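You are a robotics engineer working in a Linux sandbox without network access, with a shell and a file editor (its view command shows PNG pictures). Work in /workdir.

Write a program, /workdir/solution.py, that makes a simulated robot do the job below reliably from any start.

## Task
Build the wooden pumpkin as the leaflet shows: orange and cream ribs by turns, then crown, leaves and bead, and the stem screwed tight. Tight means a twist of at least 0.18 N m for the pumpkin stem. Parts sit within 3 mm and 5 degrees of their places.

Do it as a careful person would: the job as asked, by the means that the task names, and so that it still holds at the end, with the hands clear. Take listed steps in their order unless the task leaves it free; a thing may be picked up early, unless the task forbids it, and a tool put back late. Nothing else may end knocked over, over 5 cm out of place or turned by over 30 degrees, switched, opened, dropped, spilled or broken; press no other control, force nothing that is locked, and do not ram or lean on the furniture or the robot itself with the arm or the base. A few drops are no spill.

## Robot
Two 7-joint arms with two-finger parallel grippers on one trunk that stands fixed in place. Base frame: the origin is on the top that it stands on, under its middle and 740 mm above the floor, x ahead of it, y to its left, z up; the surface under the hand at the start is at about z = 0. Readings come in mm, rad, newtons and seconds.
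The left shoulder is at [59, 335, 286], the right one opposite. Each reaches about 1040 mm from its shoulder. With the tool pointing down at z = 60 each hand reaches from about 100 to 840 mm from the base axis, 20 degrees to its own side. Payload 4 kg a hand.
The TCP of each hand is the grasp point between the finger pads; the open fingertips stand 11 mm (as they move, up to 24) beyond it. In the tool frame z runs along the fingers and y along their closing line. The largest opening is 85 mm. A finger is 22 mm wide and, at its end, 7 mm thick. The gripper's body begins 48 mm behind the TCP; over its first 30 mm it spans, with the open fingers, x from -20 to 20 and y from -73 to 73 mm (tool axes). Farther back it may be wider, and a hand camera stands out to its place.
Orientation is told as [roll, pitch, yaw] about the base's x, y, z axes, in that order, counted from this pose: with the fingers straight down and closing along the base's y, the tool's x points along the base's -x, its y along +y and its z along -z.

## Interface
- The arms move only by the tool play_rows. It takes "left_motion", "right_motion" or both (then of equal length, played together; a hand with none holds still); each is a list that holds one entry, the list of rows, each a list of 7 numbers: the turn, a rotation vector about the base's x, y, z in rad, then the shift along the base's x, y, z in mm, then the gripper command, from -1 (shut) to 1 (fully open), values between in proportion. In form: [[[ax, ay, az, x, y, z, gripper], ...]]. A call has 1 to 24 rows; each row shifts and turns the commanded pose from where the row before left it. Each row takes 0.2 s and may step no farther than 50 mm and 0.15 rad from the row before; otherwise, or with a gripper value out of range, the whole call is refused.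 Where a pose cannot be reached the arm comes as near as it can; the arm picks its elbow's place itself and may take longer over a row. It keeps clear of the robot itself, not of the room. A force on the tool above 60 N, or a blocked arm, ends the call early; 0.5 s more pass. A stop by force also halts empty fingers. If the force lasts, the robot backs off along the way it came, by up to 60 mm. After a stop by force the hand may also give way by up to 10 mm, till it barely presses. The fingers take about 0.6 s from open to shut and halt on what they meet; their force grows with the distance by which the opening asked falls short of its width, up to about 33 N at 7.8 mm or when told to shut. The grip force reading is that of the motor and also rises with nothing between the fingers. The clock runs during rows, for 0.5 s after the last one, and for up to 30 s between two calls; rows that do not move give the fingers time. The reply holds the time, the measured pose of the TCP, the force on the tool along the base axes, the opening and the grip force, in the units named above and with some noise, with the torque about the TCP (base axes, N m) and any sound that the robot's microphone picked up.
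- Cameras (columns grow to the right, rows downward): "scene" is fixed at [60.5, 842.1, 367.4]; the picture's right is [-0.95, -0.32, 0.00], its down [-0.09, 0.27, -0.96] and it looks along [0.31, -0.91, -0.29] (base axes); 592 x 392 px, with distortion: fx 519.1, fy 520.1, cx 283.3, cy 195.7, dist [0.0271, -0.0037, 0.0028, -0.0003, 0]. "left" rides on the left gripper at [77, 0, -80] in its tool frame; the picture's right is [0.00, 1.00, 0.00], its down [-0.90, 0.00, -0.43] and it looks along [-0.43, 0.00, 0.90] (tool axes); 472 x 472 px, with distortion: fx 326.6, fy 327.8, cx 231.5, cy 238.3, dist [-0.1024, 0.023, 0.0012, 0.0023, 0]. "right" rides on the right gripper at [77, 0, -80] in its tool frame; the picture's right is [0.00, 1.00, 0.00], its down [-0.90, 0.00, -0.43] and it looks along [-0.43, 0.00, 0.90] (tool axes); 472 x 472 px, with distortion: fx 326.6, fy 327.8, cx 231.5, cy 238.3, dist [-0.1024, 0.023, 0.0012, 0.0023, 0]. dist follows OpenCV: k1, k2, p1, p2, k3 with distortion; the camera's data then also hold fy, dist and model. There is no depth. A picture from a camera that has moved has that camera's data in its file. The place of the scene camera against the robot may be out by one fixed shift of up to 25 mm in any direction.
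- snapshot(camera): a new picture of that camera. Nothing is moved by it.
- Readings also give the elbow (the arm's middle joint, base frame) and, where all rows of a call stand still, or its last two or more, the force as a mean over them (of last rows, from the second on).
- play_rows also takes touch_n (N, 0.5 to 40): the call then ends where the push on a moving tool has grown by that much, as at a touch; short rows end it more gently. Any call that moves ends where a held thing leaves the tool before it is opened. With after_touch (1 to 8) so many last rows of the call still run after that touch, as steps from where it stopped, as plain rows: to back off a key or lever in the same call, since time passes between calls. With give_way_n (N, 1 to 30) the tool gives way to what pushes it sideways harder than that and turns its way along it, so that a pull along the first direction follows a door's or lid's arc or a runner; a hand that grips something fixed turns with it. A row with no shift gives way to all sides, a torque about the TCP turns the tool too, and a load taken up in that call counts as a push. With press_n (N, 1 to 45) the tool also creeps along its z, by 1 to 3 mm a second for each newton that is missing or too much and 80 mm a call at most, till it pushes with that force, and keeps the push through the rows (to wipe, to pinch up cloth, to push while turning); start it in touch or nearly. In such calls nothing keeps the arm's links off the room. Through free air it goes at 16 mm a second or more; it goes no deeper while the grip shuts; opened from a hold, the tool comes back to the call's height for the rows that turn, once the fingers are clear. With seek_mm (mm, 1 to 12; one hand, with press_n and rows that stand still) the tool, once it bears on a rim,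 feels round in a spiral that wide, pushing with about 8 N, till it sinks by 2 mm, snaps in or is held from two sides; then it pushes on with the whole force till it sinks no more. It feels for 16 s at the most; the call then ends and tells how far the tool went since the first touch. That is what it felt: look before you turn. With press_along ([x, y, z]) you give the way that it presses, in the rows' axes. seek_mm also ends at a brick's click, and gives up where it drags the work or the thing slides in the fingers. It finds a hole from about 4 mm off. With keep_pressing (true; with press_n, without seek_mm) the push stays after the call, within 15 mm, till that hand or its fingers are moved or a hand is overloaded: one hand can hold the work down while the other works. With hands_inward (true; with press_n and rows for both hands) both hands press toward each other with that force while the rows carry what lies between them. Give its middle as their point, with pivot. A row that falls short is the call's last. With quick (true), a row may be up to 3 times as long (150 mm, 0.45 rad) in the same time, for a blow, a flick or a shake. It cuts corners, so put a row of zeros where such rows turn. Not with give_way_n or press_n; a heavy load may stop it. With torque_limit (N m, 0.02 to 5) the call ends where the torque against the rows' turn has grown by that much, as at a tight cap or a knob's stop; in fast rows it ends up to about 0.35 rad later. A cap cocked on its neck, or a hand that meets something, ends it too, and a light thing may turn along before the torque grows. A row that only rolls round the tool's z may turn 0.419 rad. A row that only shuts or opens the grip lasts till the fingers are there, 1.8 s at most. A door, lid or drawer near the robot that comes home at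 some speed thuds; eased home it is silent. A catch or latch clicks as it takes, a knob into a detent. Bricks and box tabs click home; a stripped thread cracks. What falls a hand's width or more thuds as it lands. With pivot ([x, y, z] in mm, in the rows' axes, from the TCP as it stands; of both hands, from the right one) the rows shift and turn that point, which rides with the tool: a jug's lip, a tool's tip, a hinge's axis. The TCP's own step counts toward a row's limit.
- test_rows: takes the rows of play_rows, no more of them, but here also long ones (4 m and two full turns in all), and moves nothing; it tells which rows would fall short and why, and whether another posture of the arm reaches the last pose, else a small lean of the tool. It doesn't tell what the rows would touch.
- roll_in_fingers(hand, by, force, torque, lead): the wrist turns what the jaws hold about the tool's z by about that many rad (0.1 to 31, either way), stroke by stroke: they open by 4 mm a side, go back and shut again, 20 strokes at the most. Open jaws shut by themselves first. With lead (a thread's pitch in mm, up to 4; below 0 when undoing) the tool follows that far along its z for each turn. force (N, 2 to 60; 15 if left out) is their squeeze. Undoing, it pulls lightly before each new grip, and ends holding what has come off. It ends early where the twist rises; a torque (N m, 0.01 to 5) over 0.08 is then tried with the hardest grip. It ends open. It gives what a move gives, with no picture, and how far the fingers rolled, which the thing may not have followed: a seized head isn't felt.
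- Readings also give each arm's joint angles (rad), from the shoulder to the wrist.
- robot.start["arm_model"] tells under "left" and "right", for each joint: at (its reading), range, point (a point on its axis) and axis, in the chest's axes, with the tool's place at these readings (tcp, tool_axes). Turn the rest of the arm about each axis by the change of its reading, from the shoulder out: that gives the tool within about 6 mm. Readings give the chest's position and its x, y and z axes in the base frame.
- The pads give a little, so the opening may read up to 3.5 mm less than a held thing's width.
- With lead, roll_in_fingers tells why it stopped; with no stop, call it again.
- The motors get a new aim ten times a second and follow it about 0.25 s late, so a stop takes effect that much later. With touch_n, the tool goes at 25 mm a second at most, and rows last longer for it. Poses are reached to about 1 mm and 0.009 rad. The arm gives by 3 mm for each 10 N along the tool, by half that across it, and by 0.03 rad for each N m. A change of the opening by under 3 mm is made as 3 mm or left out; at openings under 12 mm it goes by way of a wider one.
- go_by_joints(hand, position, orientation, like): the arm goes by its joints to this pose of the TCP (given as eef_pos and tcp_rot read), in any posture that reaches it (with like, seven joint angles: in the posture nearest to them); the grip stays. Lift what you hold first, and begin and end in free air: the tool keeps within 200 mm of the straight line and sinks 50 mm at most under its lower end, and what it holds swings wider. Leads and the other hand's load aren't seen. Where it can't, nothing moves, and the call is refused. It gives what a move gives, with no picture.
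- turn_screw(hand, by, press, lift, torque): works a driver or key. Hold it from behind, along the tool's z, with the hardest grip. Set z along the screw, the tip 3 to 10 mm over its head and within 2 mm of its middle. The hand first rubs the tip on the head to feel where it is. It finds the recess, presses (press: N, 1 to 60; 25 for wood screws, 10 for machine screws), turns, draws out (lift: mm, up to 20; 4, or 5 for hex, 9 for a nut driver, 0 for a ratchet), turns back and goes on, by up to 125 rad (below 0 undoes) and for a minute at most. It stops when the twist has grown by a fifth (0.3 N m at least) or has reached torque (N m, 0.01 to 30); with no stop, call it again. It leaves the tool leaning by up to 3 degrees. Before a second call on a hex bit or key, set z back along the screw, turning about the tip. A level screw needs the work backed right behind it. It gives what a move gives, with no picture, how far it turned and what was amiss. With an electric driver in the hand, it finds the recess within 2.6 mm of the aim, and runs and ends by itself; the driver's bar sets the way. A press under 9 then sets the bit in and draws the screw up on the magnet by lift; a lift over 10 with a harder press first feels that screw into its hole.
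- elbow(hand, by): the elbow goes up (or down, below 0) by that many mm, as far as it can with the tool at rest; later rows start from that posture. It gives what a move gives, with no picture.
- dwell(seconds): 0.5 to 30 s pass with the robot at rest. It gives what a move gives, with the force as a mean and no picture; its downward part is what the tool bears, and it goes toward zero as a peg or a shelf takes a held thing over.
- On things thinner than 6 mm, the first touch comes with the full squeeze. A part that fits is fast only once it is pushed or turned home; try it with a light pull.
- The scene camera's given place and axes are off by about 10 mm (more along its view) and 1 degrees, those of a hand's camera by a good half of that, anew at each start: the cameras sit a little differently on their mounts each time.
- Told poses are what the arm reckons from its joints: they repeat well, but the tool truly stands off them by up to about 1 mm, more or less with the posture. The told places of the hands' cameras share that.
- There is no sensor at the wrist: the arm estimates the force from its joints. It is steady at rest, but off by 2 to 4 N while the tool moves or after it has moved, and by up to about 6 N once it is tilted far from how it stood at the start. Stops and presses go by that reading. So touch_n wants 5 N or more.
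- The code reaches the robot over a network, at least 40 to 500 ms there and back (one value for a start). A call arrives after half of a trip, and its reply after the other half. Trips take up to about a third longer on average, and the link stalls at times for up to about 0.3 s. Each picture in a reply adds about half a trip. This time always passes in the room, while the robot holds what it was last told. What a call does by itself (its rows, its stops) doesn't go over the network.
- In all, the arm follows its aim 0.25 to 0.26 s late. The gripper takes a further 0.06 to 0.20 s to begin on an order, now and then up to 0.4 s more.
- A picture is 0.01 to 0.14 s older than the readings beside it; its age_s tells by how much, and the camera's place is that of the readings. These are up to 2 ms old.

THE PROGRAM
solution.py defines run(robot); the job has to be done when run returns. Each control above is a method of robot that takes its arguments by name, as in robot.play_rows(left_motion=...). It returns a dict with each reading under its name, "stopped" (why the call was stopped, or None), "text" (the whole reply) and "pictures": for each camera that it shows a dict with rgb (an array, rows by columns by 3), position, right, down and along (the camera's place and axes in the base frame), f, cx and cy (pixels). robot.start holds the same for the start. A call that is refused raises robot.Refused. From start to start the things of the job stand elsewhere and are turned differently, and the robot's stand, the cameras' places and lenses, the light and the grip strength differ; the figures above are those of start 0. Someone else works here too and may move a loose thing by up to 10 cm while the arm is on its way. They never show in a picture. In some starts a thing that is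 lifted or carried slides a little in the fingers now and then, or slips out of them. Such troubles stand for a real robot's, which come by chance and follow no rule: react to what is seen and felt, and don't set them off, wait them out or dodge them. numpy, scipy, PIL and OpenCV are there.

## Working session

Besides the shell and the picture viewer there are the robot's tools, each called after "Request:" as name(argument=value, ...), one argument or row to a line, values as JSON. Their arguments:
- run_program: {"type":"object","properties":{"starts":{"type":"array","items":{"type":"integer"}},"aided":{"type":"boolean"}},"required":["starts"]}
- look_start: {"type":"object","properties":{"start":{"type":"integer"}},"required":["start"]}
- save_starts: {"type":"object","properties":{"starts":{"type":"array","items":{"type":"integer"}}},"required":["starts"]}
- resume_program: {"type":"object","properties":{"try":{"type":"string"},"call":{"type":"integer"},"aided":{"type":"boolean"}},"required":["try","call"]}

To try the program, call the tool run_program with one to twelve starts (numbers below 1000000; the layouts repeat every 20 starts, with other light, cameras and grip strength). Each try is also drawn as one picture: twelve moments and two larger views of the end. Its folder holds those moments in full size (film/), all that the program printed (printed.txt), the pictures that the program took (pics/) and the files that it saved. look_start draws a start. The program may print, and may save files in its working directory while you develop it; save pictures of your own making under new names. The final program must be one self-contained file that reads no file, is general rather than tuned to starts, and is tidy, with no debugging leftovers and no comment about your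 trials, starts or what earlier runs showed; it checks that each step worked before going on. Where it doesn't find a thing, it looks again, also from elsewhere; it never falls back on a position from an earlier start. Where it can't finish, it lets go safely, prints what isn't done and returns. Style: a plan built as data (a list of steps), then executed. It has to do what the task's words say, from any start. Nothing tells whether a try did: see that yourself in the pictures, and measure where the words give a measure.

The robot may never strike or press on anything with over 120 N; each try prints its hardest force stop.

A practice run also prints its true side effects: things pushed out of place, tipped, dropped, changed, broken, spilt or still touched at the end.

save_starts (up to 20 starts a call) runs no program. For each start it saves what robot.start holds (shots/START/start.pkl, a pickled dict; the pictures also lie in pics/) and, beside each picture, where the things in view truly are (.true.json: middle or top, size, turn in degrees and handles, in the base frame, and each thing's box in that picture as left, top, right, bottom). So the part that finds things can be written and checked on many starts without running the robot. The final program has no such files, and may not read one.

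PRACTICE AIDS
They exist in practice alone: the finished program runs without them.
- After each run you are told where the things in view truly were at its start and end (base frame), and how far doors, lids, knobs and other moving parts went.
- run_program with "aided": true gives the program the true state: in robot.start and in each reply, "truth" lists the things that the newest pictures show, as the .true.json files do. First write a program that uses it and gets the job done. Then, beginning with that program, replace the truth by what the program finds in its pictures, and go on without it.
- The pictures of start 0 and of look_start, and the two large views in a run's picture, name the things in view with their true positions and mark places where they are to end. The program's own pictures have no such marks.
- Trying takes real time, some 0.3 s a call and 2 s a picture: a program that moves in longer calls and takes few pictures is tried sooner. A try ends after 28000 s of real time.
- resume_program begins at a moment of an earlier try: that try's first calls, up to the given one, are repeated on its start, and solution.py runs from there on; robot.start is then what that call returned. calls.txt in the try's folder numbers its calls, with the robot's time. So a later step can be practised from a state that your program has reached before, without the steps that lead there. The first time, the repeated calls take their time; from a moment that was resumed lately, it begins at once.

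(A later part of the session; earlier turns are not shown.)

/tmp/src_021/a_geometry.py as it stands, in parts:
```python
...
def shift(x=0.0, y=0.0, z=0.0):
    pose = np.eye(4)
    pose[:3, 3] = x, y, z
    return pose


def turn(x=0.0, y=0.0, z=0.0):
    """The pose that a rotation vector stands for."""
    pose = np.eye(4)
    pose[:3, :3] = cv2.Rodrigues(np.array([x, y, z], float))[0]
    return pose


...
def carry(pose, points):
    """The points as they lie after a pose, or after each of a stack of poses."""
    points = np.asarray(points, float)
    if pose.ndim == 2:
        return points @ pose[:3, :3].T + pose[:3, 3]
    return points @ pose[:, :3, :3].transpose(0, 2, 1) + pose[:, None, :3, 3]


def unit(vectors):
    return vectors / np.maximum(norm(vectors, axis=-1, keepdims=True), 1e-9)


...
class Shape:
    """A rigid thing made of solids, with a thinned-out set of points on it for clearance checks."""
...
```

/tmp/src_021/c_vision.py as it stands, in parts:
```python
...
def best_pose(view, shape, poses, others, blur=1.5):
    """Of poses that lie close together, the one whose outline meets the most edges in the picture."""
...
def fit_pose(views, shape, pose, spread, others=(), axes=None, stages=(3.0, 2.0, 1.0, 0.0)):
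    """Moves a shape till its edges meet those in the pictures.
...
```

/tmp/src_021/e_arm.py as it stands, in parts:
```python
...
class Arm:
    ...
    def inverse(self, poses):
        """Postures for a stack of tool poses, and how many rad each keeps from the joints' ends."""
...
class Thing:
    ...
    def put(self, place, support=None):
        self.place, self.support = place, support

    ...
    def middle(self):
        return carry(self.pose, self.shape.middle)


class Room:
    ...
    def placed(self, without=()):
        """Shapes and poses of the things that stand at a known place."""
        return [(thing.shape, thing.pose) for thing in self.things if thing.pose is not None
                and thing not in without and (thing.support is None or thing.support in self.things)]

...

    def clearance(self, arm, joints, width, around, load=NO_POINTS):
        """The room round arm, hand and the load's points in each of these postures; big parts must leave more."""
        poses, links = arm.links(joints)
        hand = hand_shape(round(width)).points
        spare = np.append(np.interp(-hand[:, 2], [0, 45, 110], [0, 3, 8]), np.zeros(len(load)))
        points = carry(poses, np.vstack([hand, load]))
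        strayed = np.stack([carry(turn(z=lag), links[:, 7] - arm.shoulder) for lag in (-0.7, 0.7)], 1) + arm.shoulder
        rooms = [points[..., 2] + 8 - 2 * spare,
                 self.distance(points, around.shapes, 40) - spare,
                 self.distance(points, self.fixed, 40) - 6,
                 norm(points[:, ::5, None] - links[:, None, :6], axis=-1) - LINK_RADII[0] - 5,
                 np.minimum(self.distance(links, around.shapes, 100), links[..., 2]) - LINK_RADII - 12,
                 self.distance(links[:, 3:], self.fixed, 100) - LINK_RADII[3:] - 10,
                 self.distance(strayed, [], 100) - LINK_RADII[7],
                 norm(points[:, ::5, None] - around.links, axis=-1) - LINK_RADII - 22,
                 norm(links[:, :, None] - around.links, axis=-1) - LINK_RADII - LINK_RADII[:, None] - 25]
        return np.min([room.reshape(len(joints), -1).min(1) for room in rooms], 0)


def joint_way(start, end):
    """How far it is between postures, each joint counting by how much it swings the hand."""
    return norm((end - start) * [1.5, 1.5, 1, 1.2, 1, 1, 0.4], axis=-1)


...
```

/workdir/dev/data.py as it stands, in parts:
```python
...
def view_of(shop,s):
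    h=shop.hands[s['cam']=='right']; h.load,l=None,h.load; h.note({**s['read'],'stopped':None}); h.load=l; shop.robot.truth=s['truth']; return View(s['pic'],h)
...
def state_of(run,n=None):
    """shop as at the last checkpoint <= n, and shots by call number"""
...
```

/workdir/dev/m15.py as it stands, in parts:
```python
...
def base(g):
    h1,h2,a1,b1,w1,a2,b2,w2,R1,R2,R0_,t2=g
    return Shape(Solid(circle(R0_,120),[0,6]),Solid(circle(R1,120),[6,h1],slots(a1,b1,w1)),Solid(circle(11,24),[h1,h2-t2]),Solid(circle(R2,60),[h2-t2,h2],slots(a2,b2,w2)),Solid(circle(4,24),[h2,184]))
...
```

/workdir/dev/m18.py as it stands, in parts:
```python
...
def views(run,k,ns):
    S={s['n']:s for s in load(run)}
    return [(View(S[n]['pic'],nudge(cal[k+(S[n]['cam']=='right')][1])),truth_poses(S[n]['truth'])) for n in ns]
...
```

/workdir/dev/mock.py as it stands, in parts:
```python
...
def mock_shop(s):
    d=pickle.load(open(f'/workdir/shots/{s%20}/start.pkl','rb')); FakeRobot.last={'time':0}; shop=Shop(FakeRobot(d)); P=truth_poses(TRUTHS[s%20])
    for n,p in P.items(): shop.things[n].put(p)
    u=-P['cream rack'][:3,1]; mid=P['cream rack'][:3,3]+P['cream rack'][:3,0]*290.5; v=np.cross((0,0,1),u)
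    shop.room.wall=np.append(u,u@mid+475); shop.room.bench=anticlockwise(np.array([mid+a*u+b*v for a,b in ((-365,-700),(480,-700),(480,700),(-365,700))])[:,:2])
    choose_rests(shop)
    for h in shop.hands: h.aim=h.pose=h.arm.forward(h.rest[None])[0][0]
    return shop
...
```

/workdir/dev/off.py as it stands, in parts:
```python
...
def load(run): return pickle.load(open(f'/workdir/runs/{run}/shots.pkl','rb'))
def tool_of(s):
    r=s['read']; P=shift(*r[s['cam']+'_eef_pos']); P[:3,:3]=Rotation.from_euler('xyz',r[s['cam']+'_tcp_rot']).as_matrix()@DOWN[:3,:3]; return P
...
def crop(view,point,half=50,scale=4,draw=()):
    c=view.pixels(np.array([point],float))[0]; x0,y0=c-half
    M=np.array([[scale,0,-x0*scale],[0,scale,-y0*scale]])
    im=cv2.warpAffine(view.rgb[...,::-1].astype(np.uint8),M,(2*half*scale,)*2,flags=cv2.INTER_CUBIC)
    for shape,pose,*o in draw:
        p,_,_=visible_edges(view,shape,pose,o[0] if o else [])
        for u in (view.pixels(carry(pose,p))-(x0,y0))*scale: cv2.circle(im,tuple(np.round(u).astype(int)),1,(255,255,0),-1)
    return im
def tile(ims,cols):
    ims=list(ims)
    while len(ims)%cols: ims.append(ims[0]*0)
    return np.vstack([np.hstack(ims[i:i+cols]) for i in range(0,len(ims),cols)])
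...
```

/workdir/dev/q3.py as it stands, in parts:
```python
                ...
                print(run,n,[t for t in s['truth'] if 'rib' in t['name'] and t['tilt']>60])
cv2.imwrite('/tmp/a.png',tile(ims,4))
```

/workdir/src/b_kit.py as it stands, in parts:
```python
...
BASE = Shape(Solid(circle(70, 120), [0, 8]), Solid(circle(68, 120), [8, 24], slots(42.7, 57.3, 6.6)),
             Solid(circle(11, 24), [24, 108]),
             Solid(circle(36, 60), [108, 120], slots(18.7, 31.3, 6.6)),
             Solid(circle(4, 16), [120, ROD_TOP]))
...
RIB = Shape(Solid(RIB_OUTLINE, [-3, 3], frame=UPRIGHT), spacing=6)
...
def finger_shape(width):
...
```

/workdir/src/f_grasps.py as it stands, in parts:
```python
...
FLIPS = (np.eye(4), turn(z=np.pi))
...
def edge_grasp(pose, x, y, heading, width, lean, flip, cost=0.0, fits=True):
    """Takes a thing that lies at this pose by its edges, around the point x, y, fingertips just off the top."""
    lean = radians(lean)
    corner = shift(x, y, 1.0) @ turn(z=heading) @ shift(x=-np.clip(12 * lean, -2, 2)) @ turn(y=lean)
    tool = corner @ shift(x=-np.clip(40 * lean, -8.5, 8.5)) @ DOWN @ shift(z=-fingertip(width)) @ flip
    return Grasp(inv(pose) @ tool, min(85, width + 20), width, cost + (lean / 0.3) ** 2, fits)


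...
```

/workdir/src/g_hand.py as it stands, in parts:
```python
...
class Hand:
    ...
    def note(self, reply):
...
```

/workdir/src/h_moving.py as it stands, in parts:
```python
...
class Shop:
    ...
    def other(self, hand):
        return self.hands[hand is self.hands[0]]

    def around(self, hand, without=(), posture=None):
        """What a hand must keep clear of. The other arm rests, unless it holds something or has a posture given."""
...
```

```bash
cd /workdir && export OMP_NUM_THREADS=1; python - <<'E'
import pickle,glob,numpy as np
T=pickle.load(open('/workdir/dev/truths.pkl','rb'))
for k in range(20):
    if not any(t['name']=='leaflet' for t in T[k]):
        for d in sorted(glob.glob('/workdir/runs/0[12]*')):
            if int(d.split('start')[1])%20==k:
                try: S=pickle.load(open(d+'/shots.pkl','rb'))
                except Exception: continue
                l=[t for s in S[:14] for t in s['truth'] or [] if t['name']=='leaflet']
                if l: T[k].append(l[0]); break
        else: print('none',k)
    new=[]
    for t in T[k]:
        if not any(t['name']==u['name'] and np.linalg.norm(np.subtract(t['centre'],u['centre']))<10 for u in new): new.append(t)
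    T[k]=new
    if len(new)!=17: print(k,len(new),[(t['name'],t['centre']) for t in new])
pickle.dump(T,open('/workdir/dev/truths.pkl','wb'))
E
(timeout 560 python dev/mock.py 11 12 13 14 15 > /tmp/m1.txt 2>&1 & timeout 560 python dev/mock.py 16 17 18 19 1 > /tmp/m2.txt 2>&1; wait); cat /tmp/m1.txt /tmp/m2.txt | cut -c1-520
```

```text
none 5
5 16 [('pumpkin base', [318.0, 281.0, 92.0]), ('orange rib', [166.0, 532.0, 69.0]), ('orange rib', [208.0, 532.0, 69.0]), ('orange rib', [250.0, 532.0, 69.0]), ('orange rib', [292.0, 532.0, 69.0]), ('orange rib', [334.0, 532.0, 69.0]), ('cream rib', [166.0, 67.0, 69.0]), ('cream rib', [208.0, 67.0, 69.0]), ('cream rib', [250.0, 67.0, 69.0]), ('cream rib', [292.0, 67.0, 69.0]), ('cream rib', [334.0, 67.0, 69.0]), ('crown disc', [198.0, 718.0, 6.0]), ('large leaf', [346.0, 840.0, 4.0]), ('small leaf', [102.0, 38.0, 4.0]), ('wooden bead', [206.0, -123.0, 7.0]), ('pumpkin stem', [232.0, -195.0, 12.0])]
none 6
6 16 [('pumpkin base', [377.0, -98.0, 92.0]), ('orange rib', [167.0, -134.0, 69.0]), ('orange rib', [167.0, -92.0, 69.0]), ('orange rib', [167.0, -50.0, 69.0]), ('orange rib', [167.0, -8.0, 69.0]), ('orange rib', [167.0, 34.0, 69.0]), ('cream rib', [633.0, -134.0, 69.0]), ('cream rib', [633.0, -92.0, 69.0]), ('cream rib', [633.0, -50.0, 69.0]), ('cream rib', [633.0, -8.0, 69.0]), ('cream rib', [633.0, 34.0, 69.0]), ('crown disc', [109.0, 168.0, 6.0]), ('large leaf', [1.0, -114.0, 4.0]), ('small leaf', [813.0, -240.0, 4.0]), ('wooden bead', [757.0, 72.0, 7.0]), ('pumpkin stem', [892.0, -31.0, 12.0])]
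none 7
7 16 [('pumpkin base', [258.0, -360.0, 92.0]), ('orange rib', [165.0, -142.0, 69.0]), ('orange rib', [195.0, -113.0, 69.0]), ('orange rib', [224.0, -83.0, 69.0]), ('orange rib', [254.0, -53.0, 69.0]), ('orange rib', [284.0, -24.0, 69.0]), ('cream rib', [494.0, -471.0, 69.0]), ('cream rib', [524.0, -442.0, 69.0]), ('cream rib', [553.0, -412.0, 69.0]), ('cream rib', [583.0, -382.0, 69.0]), ('cream rib', [613.0, -352.0, 69.0]), ('crown disc', [-50.0, -176.0, 6.0]), ('large leaf', [149.0, 162.0, 4.0]), ('small leaf', [481.0, -678.0, 4.0]), ('wooden bead', [718.0, -542.0, 7.0]), ('pumpkin stem', [773.0, -450.0, 12.0])]
none 19
19 16 [('pumpkin base', [473.0, -16.0, 92.0]), ('orange rib', [167.0, -134.0, 69.0]), ('orange rib', [167.0, -92.0, 69.0]), ('orange rib', [167.0, -50.0, 69.0]), ('orange rib', [167.0, -8.0, 69.0]), ('orange rib', [167.0, 34.0, 69.0]), ('cream rib', [633.0, -134.0, 69.0]), ('cream rib', [633.0, -92.0, 69.0]), ('cream rib', [633.0, -50.0, 69.0]), ('cream rib', [633.0, -8.0, 69.0]), ('cream rib', [633.0, 34.0, 69.0]), ('crown disc', [-84.0, -207.0, 6.0]), ('large leaf', [37.0, -114.0, 4.0]), ('small leaf', [873.0, -139.0, 4.0]), ('wooden bead', [789.0, -82.0, 7.0]), ('pumpkin stem', [783.0, 41.0, 12.0])]
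11 ok 14 s sim 474 | o1L2.18 o2L1.37 o3L0.94 o4L0.78 o5L2.3 c1R1.0 c2R0.33 c3R0.5 c4R0.83 c5R6.73 crownL2.76 largeL1.42 smallR5.12 beadR1.36 stemR3.58>[369.44 -38.78  14.57] stemL6.62>[350.  50.   0.] stemL0.23
12 ok 8 s sim 467 | o1L0.83 o2L0.85 o3R1.15 o4R0.58 o5R1.56 c1R0.23 c2R0.42 c3R1.08 c4R1.91 c5L6.77 crownL1.65 largeR4.97 smallR0.81 beadR1.61 stemR8.06>[ 400. -600.    0.] stemR0.43
13 ok 7 s sim 442 | o1L0.93 o2L0.58 o3L0.43 o4L0.85 o5L1.33 c1L0.29 c2L0.32 c3L0.55 c4L0.95 c5L1.51 crownL0.71 largeL1.99 smallL0.57 beadL0.5 stemR4.81>[ 350. -150.    0.] stemL1.99
14 ok 17 s sim 465 | o1L2.2 o2L1.39 o3L0.91 o4L0.46 o5L1.52 c1R0.98 c2R0.27 c3R0.46 c4R0.69 c5R1.15 crownR1.35 largeL1.84 smallR18.93>[ 350. -100.    0.] smallR0.56 beadR0.68 stemR12.42>[350. -50.   0.] stemR0.19
15 ok 11 s sim 447 | o1R2.09 o2R0.88 o3R0.41 o4R0.35 o5R0.39 c1R0.91 c2R0.67 c3R0.55 c4R0.53 c5R1.56 crownL8.81 largeR2.72 smallR1.32 beadR1.57 stemR10.42>[400. -50.   0.] stemR0.31
16 ok 6 s sim 449 | o1L1.16 o2L1.22 o3L0.96 o4L1.62 o5L1.78 c1L0.43 c2L0.43 c3L1.21 c4L1.26 c5L2.98 crownL1.18 largeL1.22 smallL1.3 beadL0.65 stemR5.07>[ 250. -150.    0.] stemL1.58
17 FAILED no hand has a way to move the bead 12 s sim 291 | o1L0.6 o2L0.42 o3L0.53 o4L0.84 o5L2.53 c1L0.23 c2L0.24 c3L0.35 c4L0.84 c5L1.42 crownL0.54 largeL2.95 smallR4.69 <MISHAP NoWay('no hand has a way>move the bead') call 0>
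18 FAILED no hand has a way to move the bead 15 s sim 292 | o1L0.57 o2L0.4 o3L0.63 o4L0.85 o5L1.79 c1L0.25 c2L0.27 c3L0.36 c4L0.93 c5L2.0 crownL0.68 largeL6.64 smallL4.36 <MISHAP NoWay('no hand has a way>move the bead') call 0>
19 FAILED no hand has a way to move the large leaf 9 s sim 268 | o1L0.8 o2L1.01 o3R1.15 o4R0.98 o5R1.01 c1R3.1 c2R2.86 c3R3.01 c4R3.1 c5R3.71 crownL2.65 <MISHAP NoWay('no hand has a way>move the large') call 0>
1 ok 7 s sim 448 | o1L2.17 o2L1.39 o3L0.95 o4L0.93 o5L0.82 c1R0.99 c2R0.36 c3R0.53 c4R1.77 c5L2.43 crownL4.69 largeL0.94 smallR4.64 beadR2.91 stemR5.13>[400.  50.   0.] stemR0.6
```

```bash
cd /workdir && export OMP_NUM_THREADS=1; cat > dev/top.py <<'E'
__name__='x'; exec(open('/workdir/dev/mock.py').read())
def top(shop,centre=(300,0),half=750,size=470,extra=()):
    im=np.full((size,size,3),255,np.uint8); k=size/(2*half)
    def px(p): return np.int32(np.round(np.c_[size/2-(p[:,1]-centre[1])*k,size/2-(p[:,0]-centre[0])*k]))
    cv2.polylines(im,[px(shop.room.bench)],True,(0,150,0))
    for shape,pose in shop.room.fixed+shop.room.placed()+list(extra):
        for s in shape.solids:
            c=carry(pose,s.corners)
            if c[:,2].min()<700: cv2.polylines(im,[cv2.convexHull(px(c))],True,(0,0,0) if c[:,2].max()>20 else (0,0,255))
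    for n,t in shop.things.items():
        if t.pose is not None and 'rib' not in n: cv2.putText(im,n[:7],tuple(int(a) for a in px(t.middle[None])[0]+(4,12)),0,.35,(255,0,0))
    return im
if len(sys.argv)>1 and sys.argv[0].endswith('top.py'):
    ims=[]
    for s in map(int,sys.argv[1:]):
        im=top(mock_shop(s)); cv2.putText(im,str(s),(5,20),0,.7,(0,0,0)); ims.append(im)
    cv2.imwrite('/tmp/a.png',tile(ims,4))
E
python dev/top.py 4 9 5 10 6 17 18 19
```

```text
(no output)
```

View /tmp/a.png

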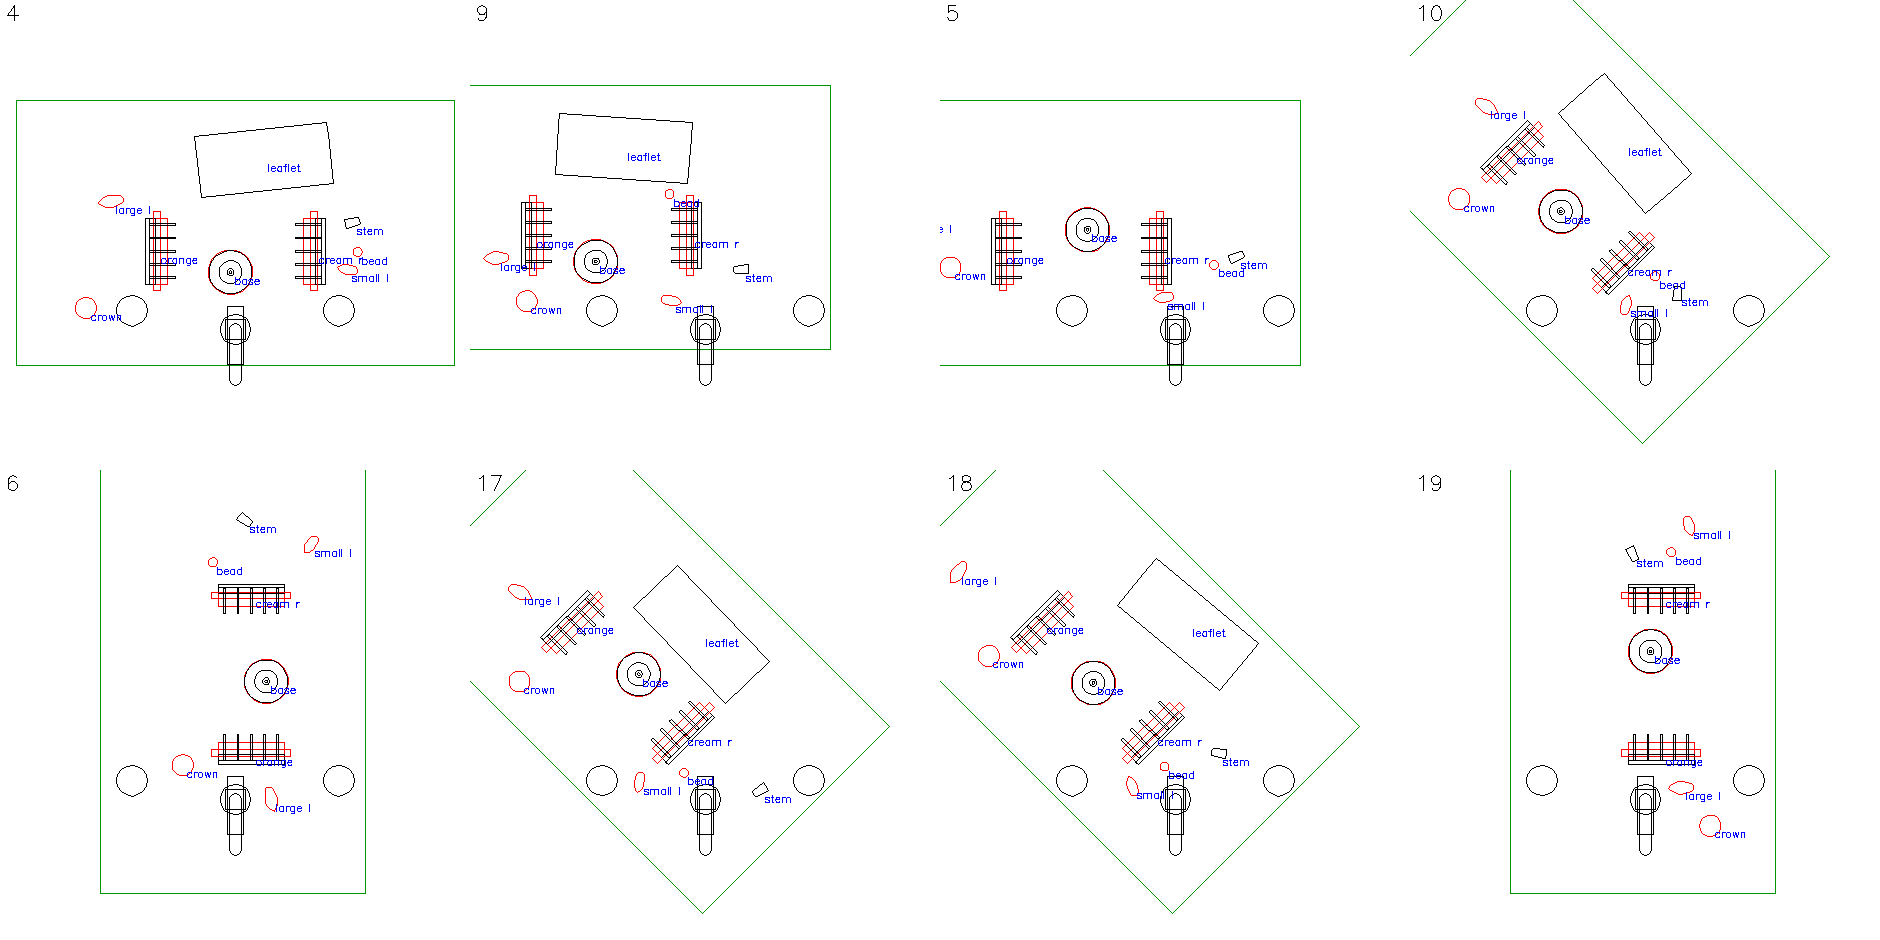

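```bash
cd /workdir && export OMP_NUM_THREADS=1; cat > dev/q4.py <<'E'
__name__='x'; exec(open('/workdir/dev/mock.py').read())
import inspect
src=open('/workdir/src/e_arm.py').read(); a=src.index('    def clearance'); b=src.index('def joint_way')
exec('class R2(Room):\n'+src[a:b].replace('def clearance','def terms').replace('return np.min([room.reshape(len(joints), -1).min(1) for room in rooms], 0)','return np.array([room.reshape(len(joints), -1).min(1) for room in rooms])'))
NAMES='floor hand-thing hand-trunk hand-ownarm link-thing link-trunk stray hand-other link-other'.split()
def emptied(s):
    shop=mock_shop(s)
    for n,t in shop.things.items():
        if 'rib' in n: t.put(None)
    return shop
for s,name in [(5,'small leaf'),(10,'small leaf'),(17,'bead'),(18,'bead'),(6,'bead'),(19,'large leaf')]:
    shop=emptied(s); t=shop.things[name]; print(s,name,t.middle)
    for side in (0,12,24):
      out=[]
      for hand in shop.hands:
        G=[]
        if name=='bead': holds=[(0,radians(h),28) for h in range(0,360,12)]
        else:
            o=t.shape.solids[0].outline; w=o[o[:,1].argmax()]
            holds=[(-2,0,26),(w[0]-2,0,2*w[1]),(w[0]-2,.25,2*w[1]),(w[0]-2,-.25,2*w[1]),(t.shape.middle[0],np.pi/2,np.ptp(o[:,0]))]
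        for x,h,w in holds:
          for lean in range(-70,71,10):
            for flip in FLIPS[:1 if name=='bead' else 2]:
              for sd in {side,-side}:
                g=edge_grasp(np.eye(4),x,0,h,w,lean,flip); c=shift(x,0,1+w/2*np.sin(radians(side)))@turn(z=h)
                G.append((c@turn(x=radians(sd))@inv(shift(x,0,1)@turn(z=h))@g.pose,w,(round(x),round(np.degrees(h)),lean,sd,flip is FLIPS[1])))
        P=t.pose@np.array([g[0] for g in G]); J,sl=hand.arm.inverse(P); ok=np.nonzero(sl>0)[0]; res=[]
        ar=shop.around(hand,[t])
        for k in ok:
            T=R2.terms(shop.room,hand.arm,J[k:k+1],min(85,G[k][1]+12),ar)[:,0]
            res.append((round(T[1:].min(),1),NAMES[1+T[1:].argmin()],round(T[0]),G[k][2],round(sl[k],2)))
        res=[r for r in res if r[2]>-3]
        res.sort(key=lambda r:-r[0]); print('   side',side,hand.side[0],len(ok),'n>1:',sum(r[0]>1 for r in res),[tuple(map(lambda x:x if not isinstance(x,np.floating) else float(x),r)) for r in res[:2]])
E
timeout 550 python dev/q4.py
```

```text
5 small leaf [101.97  38.2    4.  ]
   side 0 l 49 n>1: 0 [(-8.6, 'hand-trunk', 10, (-2, 0, -40, 0, False), 0.74), (-11.5, 'hand-trunk', 11, (21, 14, -40, 0, False), 0.81)]
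   side 0 r 65 n>1: 0 [(0.5, 'hand-thing', 11, (21, -14, 30, 0, True), 0.83), (0.4, 'link-trunk', 10, (-2, 0, 40, 0, True), 0.66)]
   side 12 l 168 n>1: 0 [(-7.8, 'hand-thing', 7, (21, 14, -60, -12, True), 0.04), (-8.5, 'hand-thing', 11, (19, 90, -20, 12, False), 0.03)]
   side 12 r 167 n>1: 4 [(4.6, 'hand-thing', 10, (19, 90, 0, 12, False), 0.51), (3.8, 'hand-thing', 11, (19, 90, -10, 12, False), 0.58)]
   side 24 l 196 n>1: 0 [(-0.7, 'hand-thing', 4, (-2, 0, -60, 24, True), 0.17), (-3.0, 'hand-thing', 4, (-2, 0, -50, 24, True), 0.19)]
   side 24 r 208 n>1: 6 [(8.7, 'hand-trunk', 8, (19, 90, -10, 24, False), 0.88), (8.6, 'hand-trunk', 8, (19, 90, -10, 24, True), 0.88)]
10 small leaf [78.19 61.95  4.  ]
   side 0 l 73 n>1: 0 [(-10.9, 'hand-trunk', 11, (21, 14, 10, 0, False), 0.05), (-11.0, 'hand-thing', 11, (21, 14, 10, 0, True), 0.05)]
   side 0 r 120 n>1: 0 [(-5.2, 'hand-thing', 13, (19, 90, 10, 0, True), 0.47), (-7.0, 'hand-trunk', 13, (19, 90, 0, 0, True), 0.21)]
   side 12 l 200 n>1: 0 [(-5.8, 'hand-thing', 9, (21, 14, 20, 12, False), 0.37), (-6.6, 'hand-trunk', 10, (19, 90, 0, -12, True), 0.0)]
   side 12 r 211 n>1: 1 [(2.9, 'hand-trunk', 11, (19, 90, 10, -12, True), 0.59), (-4.3, 'hand-trunk', 10, (21, -14, -30, -12, False), 0.85)]
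   side 24 l 215 n>1: 1 [(2.4, 'hand-thing', 7, (21, 0, 30, 24, False), 0.66), (-1.6, 'hand-trunk', 6, (21, -14, 40, 24, False), 0.51)]
   side 24 r 255 n>1: 9 [(9.0, 'hand-thing', 8, (19, 90, 20, -24, True), 0.84), (3.0, 'hand-trunk', 6, (-2, 0, -20, -24, False), 0.77)]
17 bead [85. 69.  7.]
   side 0 l 174 n>1: 0 [(-6.1, 'hand-trunk', 9, (0, 240, 60, 0, False), 0.1), (-7.2, 'hand-trunk', 11, (0, 288, 10, 0, False), 0.06)]
   side 0 r 321 n>1: 0 [(-5.0, 'hand-thing', 10, (0, 348, 0, 0, False), 0.24), (-5.4, 'hand-thing', 10, (0, 108, 0, 0, False), 0.24)]
   side 12 l 528 n>1: 0 [(-0.6, 'hand-trunk', 7, (0, 240, 60, 12, False), 0.01), (-2.0, 'hand-trunk', 7, (0, 36, 60, 12, False), 0.1)]
   side 12 r 590 n>1: 4 [(7.2, 'hand-thing', 8, (0, 336, -10, 12, False), 0.63), (2.7, 'hand-trunk', 8, (0, 300, 10, 12, False), 0.46)]
   side 24 l 609 n>1: 0 [(-0.8, 'hand-trunk', 4, (0, 216, 60, -24, False), 0.0), (-1.1, 'hand-trunk', 5, (0, 324, 10, 24, False), 0.02)]
   side 24 r 679 n>1: 16 [(15.7, 'hand-trunk', 6, (0, 336, -10, 24, False), 0.82), (14.4, 'hand-thing', 6, (0, 324, -10, 24, False), 0.88)]
18 bead [105.  35.   7.]
   side 0 l 234 n>1: 0 [(-2.3, 'hand-trunk', 10, (0, 84, 0, 0, False), 0.01), (-2.3, 'hand-trunk', 10, (0, 96, 0, 0, False), 0.01)]
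   side 0 r 302 n>1: 0 [(-2.3, 'hand-trunk', 10, (0, 84, 0, 0, False), 0.17), (-2.3, 'hand-trunk', 10, (0, 96, 0, 0, False), 0.15)]
   side 12 l 560 n>1: 7 [(8.8, 'hand-trunk', 8, (0, 336, 50, 12, False), 0.1), (7.9, 'hand-thing', 7, (0, 336, 60, 12, False), 0.09)]
   side 12 r 582 n>1: 0 [(-1.5, 'hand-thing', 9, (0, 0, 30, 12, False), 0.07), (-1.5, 'hand-thing', 9, (0, 180, -30, -12, False), 0.07)]
   side 24 l 648 n>1: 19 [(15.8, 'hand-thing', 4, (0, 348, 60, 24, False), 0.32), (9.6, 'hand-trunk', 5, (0, 348, 50, 24, False), 0.38)]
   side 24 r 683 n>1: 6 [(5.6, 'hand-trunk', 6, (0, 36, 20, 24, False), 0.12), (4.4, 'hand-trunk', 6, (0, 24, 20, 24, False), 0.03)]
6 bead [757.  72.   7.]
   side 0 l 150 n>1: 0 [(-12.9, 'hand-thing', 9, (0, 264, 60, 0, False), 0.14), (-13.1, 'stray', 11, (0, 96, -40, 0, False), 0.38)]
   side 0 r 108 n>1: 0 [(-1.8, 'hand-thing', 12, (0, 72, -20, 0, False), 0.06), (-1.8, 'hand-thing', 12, (0, 252, 20, 0, False), 0.06)]
   side 12 l 325 n>1: 0 [(-12.5, 'hand-thing', 8, (0, 276, 50, 12, False), 0.18), (-13.0, 'hand-thing', 7, (0, 264, 50, -12, False), 0.44)]
   side 12 r 212 n>1: 0 [(-1.7, 'hand-thing', 9, (0, 300, 20, -12, False), 0.08), (-3.6, 'hand-thing', 8, (0, 60, -10, 12, False), 0.08)]
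   side 24 l 315 n>1: 0 [(-11.8, 'hand-thing', 6, (0, 120, -40, -24, False), 0.37), (-12.9, 'hand-thing', 4, (0, 264, 50, -24, False), 0.61)]
   side 24 r 246 n>1: 0 [(-0.1, 'hand-thing', 7, (0, 96, -30, -24, False), 0.4), (-0.1, 'hand-thing', 4, (0, 336, 60, -24, False), 0.02)]
19 large leaf [  36.99 -113.69    4.  ]
   side 0 l 63 n>1: 0 [(-0.0, 'hand-thing', 10, (-2, 0, 0, 0, False), 0.4), (-0.0, 'hand-thing', 11, (-2, 0, 10, 0, False), 0.11)]
   side 0 r 38 n>1: 0 [(-12.6, 'hand-trunk', 12, (29, -14, 20, 0, True), 0.25), (-13.3, 'hand-thing', 11, (27, 90, -40, 0, False), 0.13)]
   side 12 l 173 n>1: 15 [(20.8, 'link-trunk', 8, (-2, 0, -10, -12, False), 0.74), (20.8, 'link-trunk', 8, (-2, 0, -10, -12, True), 0.11)]
   side 12 r 143 n>1: 3 [(22.5, 'link-trunk', 8, (-2, 0, 10, -12, False), 0.04), (15.6, 'hand-trunk', 8, (29, -14, 0, -12, False), 0.04)]
   side 24 l 211 n>1: 0 [(0.7, 'link-trunk', 7, (29, 14, -20, -24, False), 0.68), (0.7, 'link-trunk', 7, (29, 14, -20, -24, True), 0.4)]
   side 24 r 168 n>1: 13 [(34.4, 'hand-trunk', 5, (-2, 0, 0, -24, False), 0.01), (30.1, 'link-trunk', 6, (-2, 0, 10, -24, False), 0.13)]
```

```bash
cd /workdir
grep -v "guess\|checkpoint" runs/022_start168/log.txt | cut -c1-170 | head -40; grep -n "large leaf" runs/022_start152/log.txt | tail -12 | cut -c1-200; tail -5 runs/022_start152/log.txt | cut -c1-200
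```

```text
   calibrate right 0.89 603 [245.67 276.43  -9.31]
   MOVED pumpkin base (41, array([251., 271.,  92., -45.])) 45 [201. 318.  92. -46.]
   calibrate right 0.15 121 [221.97 298.65   0.3 ]
MISHAP Lost('the base is not where it was') call 45
   search base at [248. 272.   0.] 540 call 47
   search base at [195.6  320.11  92.  ] 465.14436725220924 call 50
   settle base [(0.9, 0.9, 647)] TRUE [-2.5  -0.36 -3.21] tilt 0 (mine 0.9) yaw -46.0 (mine -9.9)
   calibrate right 0.92 674 [208.96 320.74  -8.59]
   calibrate right 0.94 768 [194.2  314.24   1.71]
   calibrate right 0.92 477 [201.61 314.93   2.49]
   calibrate right 0.91 485 [201.97 315.92   2.49]
   calibrate right 0.92 683 [201.19 315.76   1.76]
   calibrate right 0.91 740 [201.54 316.01   2.19]
   mounting [ -1.94   0.79 -13.33] [ 7.79  3.34 -6.51] 0.7053124747485223
MISHAP Failed('the pictures of the base do not agree') call 75
   calibrate right 0.91 749 [198.39 327.28  -6.61]
   calibrate right 0.91 731 [191.25 319.63   3.1 ]
   calibrate right 0.93 619 [201.81 313.66   2.62]
   calibrate right 0.93 501 [200.83 315.09   3.22]
   calibrate right 0.91 674 [201.43 316.38   1.99]
   calibrate right 0.9 765 [201.2  315.18   2.44]
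   mounting [ -1.28   1.14 -13.46] [ 8.64  1.4  -0.45] 0.7894959493051666
MISHAP Failed('the pictures of the base do not agree') call 96
   calibrate right 0.92 682 [208.94 320.92  -8.47]
   calibrate right 0.94 767 [194.38 314.82   1.56]
   calibrate right 0.92 478 [201.61 314.8    2.54]
   calibrate right 0.92 490 [201.87 315.93   2.9 ]
   calibrate right 0.92 681 [201.05 315.76   1.88]
   calibrate right 0.92 742 [201.74 315.75   2.28]
   mounting [ -1.57   0.65 -13.33] [ 7.51  2.17 -5.07] 0.6931267486193231
   calibrate left 0.94 630 [203.29 317.69   4.21]
   calibrate left 0.93 736 [202.51 321.96   1.29]
   calibrate left 0.92 607 [203.76 316.62   3.72]
   calibrate left 0.93 491 [201.03 316.46   5.1 ]
   calibrate left 0.91 662 [200.48 318.49   3.3 ]
   calibrate left 0.92 749 [201.9  315.82   4.1 ]
   mounting [-3.55  2.26  0.51] [-0.95 13.7  -2.66] 1.1842500949482226
MISHAP Failed('the pictures of the base do not agree') call 140
   calibrate left 0.91 613 [203.39 317.65   4.47]
   calibrate left 0.94 740 [202.72 321.85   1.1 ]
311:large leaf right cost 4.97 to base call 650 t 1224.9 cpu 77
312:   measure large leaf 1.0 97 [0.41 1.05 0.  ] [ 0.    0.   -3.19]
315:MISHAP Lost('the large leaf is not where it was') call 663
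317:   search large leaf at [376. -28.   0.] 400 call 664
318:   MOVED large leaf (657, array([254., 385.,   4., 122.])) 667 [ 446. -131.    4.  109.]
319:   guess large leaf 0.67 [ 442.36 -129.62    4.  ] 108
320:   search large leaf at [ 442.36 -129.62    4.  ] 234.71035567715415 call 667
321:   settle large leaf [(0.94, 0.94, 91), (0.36, 0.36, 35)] TRUE [ 1.43 -0.24  0.  ] tilt 0 (mine 0.0) yaw 109.0 (mine 109.0)
322:MISHAP NoWay('no hand has a way to move the large leaf') call 670
324:MISHAP NoWay('no hand has a way to move the large leaf') call 670
326:MISHAP NoWay('no hand has a way to move the large leaf') call 670
328:STOPPED no hand has a way to move the large leaf
MISHAP NoWay('no hand has a way to move the large leaf') call 670
checkpoint 670 mishap t 1268.9
MISHAP NoWay('no hand has a way to move the large leaf') call 670
checkpoint 670 mishap t 1268.9
STOPPED no hand has a way to move the large leaf
```

```bash
cd /workdir && export OMP_NUM_THREADS=1; grep -h mounting runs/02[12]_*/log.txt | awk '{printf "%.2f ", $NF}'; echo; cat > dev/q5.py <<'E'
# side looks: pads as reference; compare with truth seen from the holder's next own picture
exec(open('/workdir/dev/data.py').read())
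log=lambda *a:None
def pad_shape(width):
    return Shape(*finger_shape(width).solids[1::3])
L={'021_start143':[249,287,346,458,580],'021_start147':[213,272,409,511,617],'021_start148':[229,276,428],'021_start153':[370],'022_start141':[248,308,340],'022_start144':[278,341],'022_start151':[300,339,369,403,448,481,519],'022_start152':[163,197,230,276,416,458,498,538],'022_start154':[301],'022_start155':[131,169,205,236,300],'022_start156':[331],'022_start158':[185,215],'022_start160':[217],'022_start167':[173,200,228,267,392,432,499,532,564,621]}
E=[]
for run,ns in L.items():
  for n in ns:
    try: shop,S=state_of(run,n)
    except Exception as e: continue
    s=S[n]; v=view_of(shop,s); h=shop.other(v.hand); h.load=None; h.note({**s['read'],'stopped':None})
    sight=unit(h.pose[:3,3]+h.pose[:3,2]*60-v.pose[:3,3]); cos=abs(sight@h.pose[:3,1])
    tr=[t for t in s['truth'] if 'rib' in t['name'] and norm(t['centre']-h.pose[:3,3])<110 and t['centre'][2]>100]
    if cos<0.6 or not tr: continue
    tr=min(tr,key=lambda t:norm(t['centre']-h.pose[:3,3]))
    rib=shop.things['orange rib 1']
    g=min([g for g in rib.grasps if g.fits],key=lambda g:norm(carry(h.pose@inv(g.pose),RIB.middle)-tr['centre'])+2*abs(np.degrees(np.arccos(min(1,(h.pose@inv(g.pose))[2,2])))-tr['tilt']))
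    pose=h.pose@inv(g.pose); pads=h.pose@shift(z=16); others=[(finger_shape(6),h.pose)]+shop.room.placed([t for t in shop.things.values() if 'rib' in t.name and t.support is not shop.base])
    slides=itertools.product(np.linspace(-12,12,17),np.linspace(-12,12,17),np.linspace(-.24,.24,17))
    P=pads@np.array([shift(x,0,z)@turn(y=a) for x,z,a in slides])@inv(pads)@pose
    fit=fit_pose([v],RIB,best_pose(v,RIB,P,others),(3,1.5,3,0,.1,0),others,pads)
    across=carry(inv(h.pose)@fit.pose,RIB.middle)[1]
    F=finger_shape(6); rest_=Shape(*[q for k,q in enumerate(F.solids) if k in (0,3,6)])
    pf=fit_pose([v],pad_shape(6),h.pose@shift(y=across),(2,0,2,0,0,0),[(RIB,fit.pose),(rest_,h.pose@shift(y=across))],h.pose)
    a=carry(inv(h.pose)@fit.pose,RIB.middle); b=carry(inv(pf.pose)@fit.pose,RIB.middle)
    # truth: next own picture
    nxt=next(S[k] for k in sorted(S) if k>n and S[k]['cam']==h.side); T=tool_of(nxt)
    t2=min([t for t in nxt['truth'] if 'rib' in t['name']],key=lambda t:norm(carry(inv(T),t['centre'])-a)); c=carry(inv(T),t2['centre'])
    print(run[-3:],n,'cos %.2f'%cos,round(fit.share,2),'pads',round(pf.share,2),pf.count,(inv(h.pose)@pf.pose)[:3,3],'err plain',(a-c)[[0,2]],'by pads',(b-c)[[0,2]]); E.append(np.r_[(a-c)[[0,2]],(b-c)[[0,2]]])
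E=np.array(E); print(np.median(E,0),1.48*np.median(abs(E-np.median(E,0)),0))
E
timeout 550 python dev/q5.py
```

```text
0.36 0.44 0.28 0.42 0.37 0.34 0.33 0.34 0.42 0.31 0.36 0.32 0.38 0.40 0.31 0.55 0.32 0.37 0.40 0.34 0.30 0.41 0.36 0.32 0.31 0.32 0.31 0.36 0.34 0.37 0.28 0.30 0.46 0.30 0.71 0.79 0.69 1.18 1.17 1.15 1.18 1.26 1.19 1.34 1.17 
143 249 cos 0.86 0.99 pads 0.82 36 [-0.35  0.07 -0.37] err plain [-0.65 -0.89] by pads [-0.3  -0.52]
143 287 cos 0.86 1.0 pads 0.86 37 [-0.02  0.31 -0.2 ] err plain [ 0.34 -0.23] by pads [ 0.36 -0.04]
143 346 cos 0.86 1.0 pads 0.93 40 [ 0.14  0.17 -0.32] err plain [-0.07 -0.77] by pads [-0.21 -0.45]
143 458 cos 0.86 0.99 pads 0.86 37 [-0.13  0.37 -0.36] err plain [-0.05 -0.03] by pads [0.08 0.32]
143 580 cos 0.86 0.99 pads 0.93 40 [-0.03  0.23 -0.48] err plain [ 0.59 -0.95] by pads [ 0.62 -0.47]
147 213 cos 0.78 0.95 pads 0.96 51 [1.01 0.6  0.25] err plain [2.04 0.43] by pads [1.03 0.19]
147 272 cos 0.85 0.97 pads 0.98 55 [ 1.41  1.94 -0.07] err plain [ 1.27 -0.41] by pads [-0.14 -0.34]
147 409 cos 0.80 0.98 pads 0.95 38 [-0.04 -1.2  -0.26] err plain [-0.64  0.35] by pads [-0.6   0.61]
147 511 cos 0.80 0.99 pads 0.97 36 [ 0.   -1.4   0.13] err plain [-0.13  0.59] by pads [-0.14  0.46]
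147 617 cos 0.80 0.99 pads 0.97 35 [-0.04 -1.37 -0.21] err plain [-0.11  0.13] by pads [-0.07  0.34]
148 229 cos 0.85 0.99 pads 0.95 38 [-0.17 -1.54 -0.38] err plain [-0.38 -0.77] by pads [-0.21 -0.39]
153 370 cos 0.74 0.93 pads 0.8 36 [-0.87 -2.14 -1.1 ] err plain [-1.06 -1.35] by pads [-0.19 -0.25]
141 248 cos 0.80 0.92 pads 0.9 36 [-0.3  -1.32 -0.97] err plain [ 0.23 -0.39] by pads [0.53 0.58]
141 308 cos 0.70 0.96 pads 0.86 36 [-0.35  2.05 -0.74] err plain [-1.03 -0.54] by pads [-0.68  0.2 ]
141 340 cos 0.70 0.92 pads 0.77 33 [ 0.37  1.88 -0.64] err plain [-0.19 -1.02] by pads [-0.56 -0.37]
144 278 cos 0.86 0.9 pads 0.97 33 [-0.59  1.9  -0.15] err plain [-1.93  0.47] by pads [-1.34  0.62]
144 341 cos 0.86 0.91 pads 0.8 33 [ 0.67 -1.9  -0.58] err plain [ 0.73 -0.19] by pads [0.05 0.39]
151 300 cos 0.80 0.97 pads 0.86 38 [ 0.22  1.85 -0.2 ] err plain [-0.3  -0.46] by pads [-0.52 -0.27]
151 339 cos 0.78 0.93 pads 0.85 40 [ 2.52 -0.74  0.17] err plain [ 2.83 -0.7 ] by pads [ 0.32 -0.87]
151 369 cos 0.86 0.92 pads 1.0 38 [ 1.44 -0.07  0.27] err plain [ 2.28 -1.01] by pads [ 0.84 -1.28]
151 403 cos 0.84 0.9 pads 0.81 34 [ 1.24 -0.09  0.  ] err plain [ 2.78 -0.82] by pads [ 1.53 -0.83]
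151 448 cos 0.84 0.9 pads 0.72 29 [1.07 0.1  0.01] err plain [ 1.76 -0.6 ] by pads [ 0.7  -0.61]
151 481 cos 0.84 0.94 pads 0.78 32 [ 1.64 -0.22  0.32] err plain [ 2.62 -0.01] by pads [ 0.99 -0.33]
151 519 cos 0.86 0.93 pads 1.0 37 [ 1.65 -0.97 -0.5 ] err plain [ 0.75 -0.83] by pads [-0.9  -0.32]
152 163 cos 0.87 0.97 pads 0.97 37 [-0.54 -0.68 -0.65] err plain [-0.82 -0.32] by pads [-0.28  0.32]
152 197 cos 0.87 0.97 pads 0.97 37 [-0.45 -0.79 -0.67] err plain [-0.37 -0.34] by pads [0.08 0.34]
152 230 cos 0.87 0.96 pads 1.0 38 [-0.3  -0.71 -0.74] err plain [-0.09 -0.57] by pads [0.2  0.17]
152 276 cos 0.87 0.95 pads 0.97 36 [-0.64 -0.63 -0.62] err plain [-0.29 -0.  ] by pads [0.35 0.62]
152 416 cos 0.78 0.97 pads 0.98 40 [-0.66  0.01 -0.2 ] err plain [-0.42 -0.18] by pads [0.24 0.01]
152 458 cos 0.87 0.92 pads 1.0 40 [ 0.08  1.5  -0.67] err plain [ 0.21 -0.46] by pads [0.14 0.21]
152 498 cos 0.83 0.86 pads 1.0 39 [-0.8  -0.56 -0.82] err plain [-0.03 -0.6 ] by pads [0.77 0.22]
152 538 cos 0.76 0.94 pads 0.75 30 [-0.78 -0.47 -0.44] err plain [-1.46 -0.86] by pads [-0.68 -0.42]
154 301 cos 0.88 0.91 pads 0.86 32 [ 0.27 -1.1  -1.1 ] err plain [ 1.09 -1.76] by pads [ 0.82 -0.67]
155 131 cos 0.80 0.94 pads 0.9 38 [ 1.21  0.2  -0.77] err plain [ 1.21 -0.69] by pads [-0.    0.08]
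155 169 cos 0.86 0.99 pads 1.0 39 [-1.29 -0.44 -0.83] err plain [-1.37 -0.55] by pads [-0.08  0.28]
155 300 cos 0.82 0.88 pads 0.98 40 [ 0.11 -0.41 -0.74] err plain [ 0.12 -0.72] by pads [0.02 0.03]
156 331 cos 0.62 0.86 pads 0.82 42 [ 0.19  1.17 -0.92] err plain [ 0.8  -0.55] by pads [0.61 0.37]
160 217 cos 0.79 0.99 pads 0.97 39 [-0.38 -0.79  0.09] err plain [-0.05  0.08] by pads [ 0.33 -0.01]
167 432 cos 0.86 0.89 pads 0.88 37 [ 1.13 -1.38 -1.76] err plain [-0.05 -0.62] by pads [-1.17  1.15]
167 499 cos 0.83 0.91 pads 0.74 29 [-0.8   1.8  -2.33] err plain [-1.  -1.2] by pads [-0.2   1.13]
167 532 cos 0.83 0.92 pads 0.72 29 [-0.95  1.89 -2.15] err plain [-1.29 -1.34] by pads [-0.34  0.81]
167 564 cos 0.83 0.91 pads 0.75 30 [-0.85  1.21 -1.96] err plain [-1.44 -1.79] by pads [-0.59  0.17]
[-0.06 -0.56  0.01  0.12] [1.04 0.46 0.51 0.62]
```

```bash
cd /workdir && export OMP_NUM_THREADS=1; grep -h "calibrate" runs/022_start160/log.txt runs/021_start148/log.txt | cut -c1-80 | sed -n '4,6p;10,12p;16,18p;22,24p'; cat > dev/q6.py <<'E'
exec(open('/workdir/dev/data.py').read())
shop,S=state_of('022_start168',140); ims=[]
for n,s in S.items():
    if 118<n<=140:
        v=view_of(shop,s); t=[t for t in s['truth'] if 'base' in t['name']][0]
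        print(n,s['cam'],np.array(s['read']['left_joint angles']),s['read']['left_eef_pos'],s['read']['left_wrist_force'],t['centre'],t['tilt'],s['pic'].get('age_s'))
        ims.append(cv2.resize(crop(v,(201,318,70),130,2,[(BASE,shop.base.pose)]),(470,470)))
cv2.imwrite('/tmp/a.png',tile(ims,3))
E
python dev/q6.py
```

```text
   calibrate right 0.89 482 [251.4  -17.98   0.5 ]
   calibrate right 0.91 666 [251.68 -17.16  -0.08]
   calibrate right 0.89 709 [251.19 -17.27   0.16]
   calibrate left 0.86 445 [250.47 -19.42   0.2 ]
   calibrate left 0.91 664 [250.29 -18.78   0.03]
   calibrate left 0.88 714 [250.42 -18.49   0.37]
   calibrate right 0.87 455 [250.88 269.52   0.72]
   calibrate right 0.92 673 [250.86 270.26  -0.15]
   calibrate right 0.87 690 [251.01 270.34   0.25]
   calibrate left 0.91 500 [250.79 270.57   0.75]
   calibrate left 0.91 678 [251.18 270.58  -0.34]
   calibrate left 0.88 717 [250.85 270.67  -0.5 ]
122 left [ 0.22 -0.36  0.07  2.28  0.03  1.22  0.19] [207.7, 313.2, 261.3] [-1.1, -1.0, -0.2] [201.0, 318.0, 92.0] 0 0.051
125 left [-0.2   0.02  0.31  2.24 -0.19  1.19 -0.44] [229.9, 360.1, 215.4] [-1.5, 0.4, -2.7] [201.0, 318.0, 92.0] 0 0.042
129 left [-0.24  0.32 -0.11  2.02 -0.04  1.28  2.23] [272.2, 342.8, 193.4] [0.6, 0.6, -0.5] [201.0, 318.0, 92.0] 0 0.045
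133 left [ 0.52  0.01 -0.27  2.26  0.22  1.16 -2.65] [212.4, 260.7, 212.0] [0.7, -1.2, -1.9] [201.0, 318.0, 92.0] 0 0.038
136 left [-0.13 -0.07  0.53  2.19 -0.16  1.31 -2.08] [218.1, 384.5, 249.5] [-1.2, 0.4, -1.2] [201.0, 318.0, 92.0] 0 0.037
140 left [ 0.48  0.06 -0.1   2.24  0.17  1.17  0.38] [223.3, 279.1, 207.0] [0.8, -2.3, -0.4] [201.0, 318.0, 92.0] 0 0.029
```

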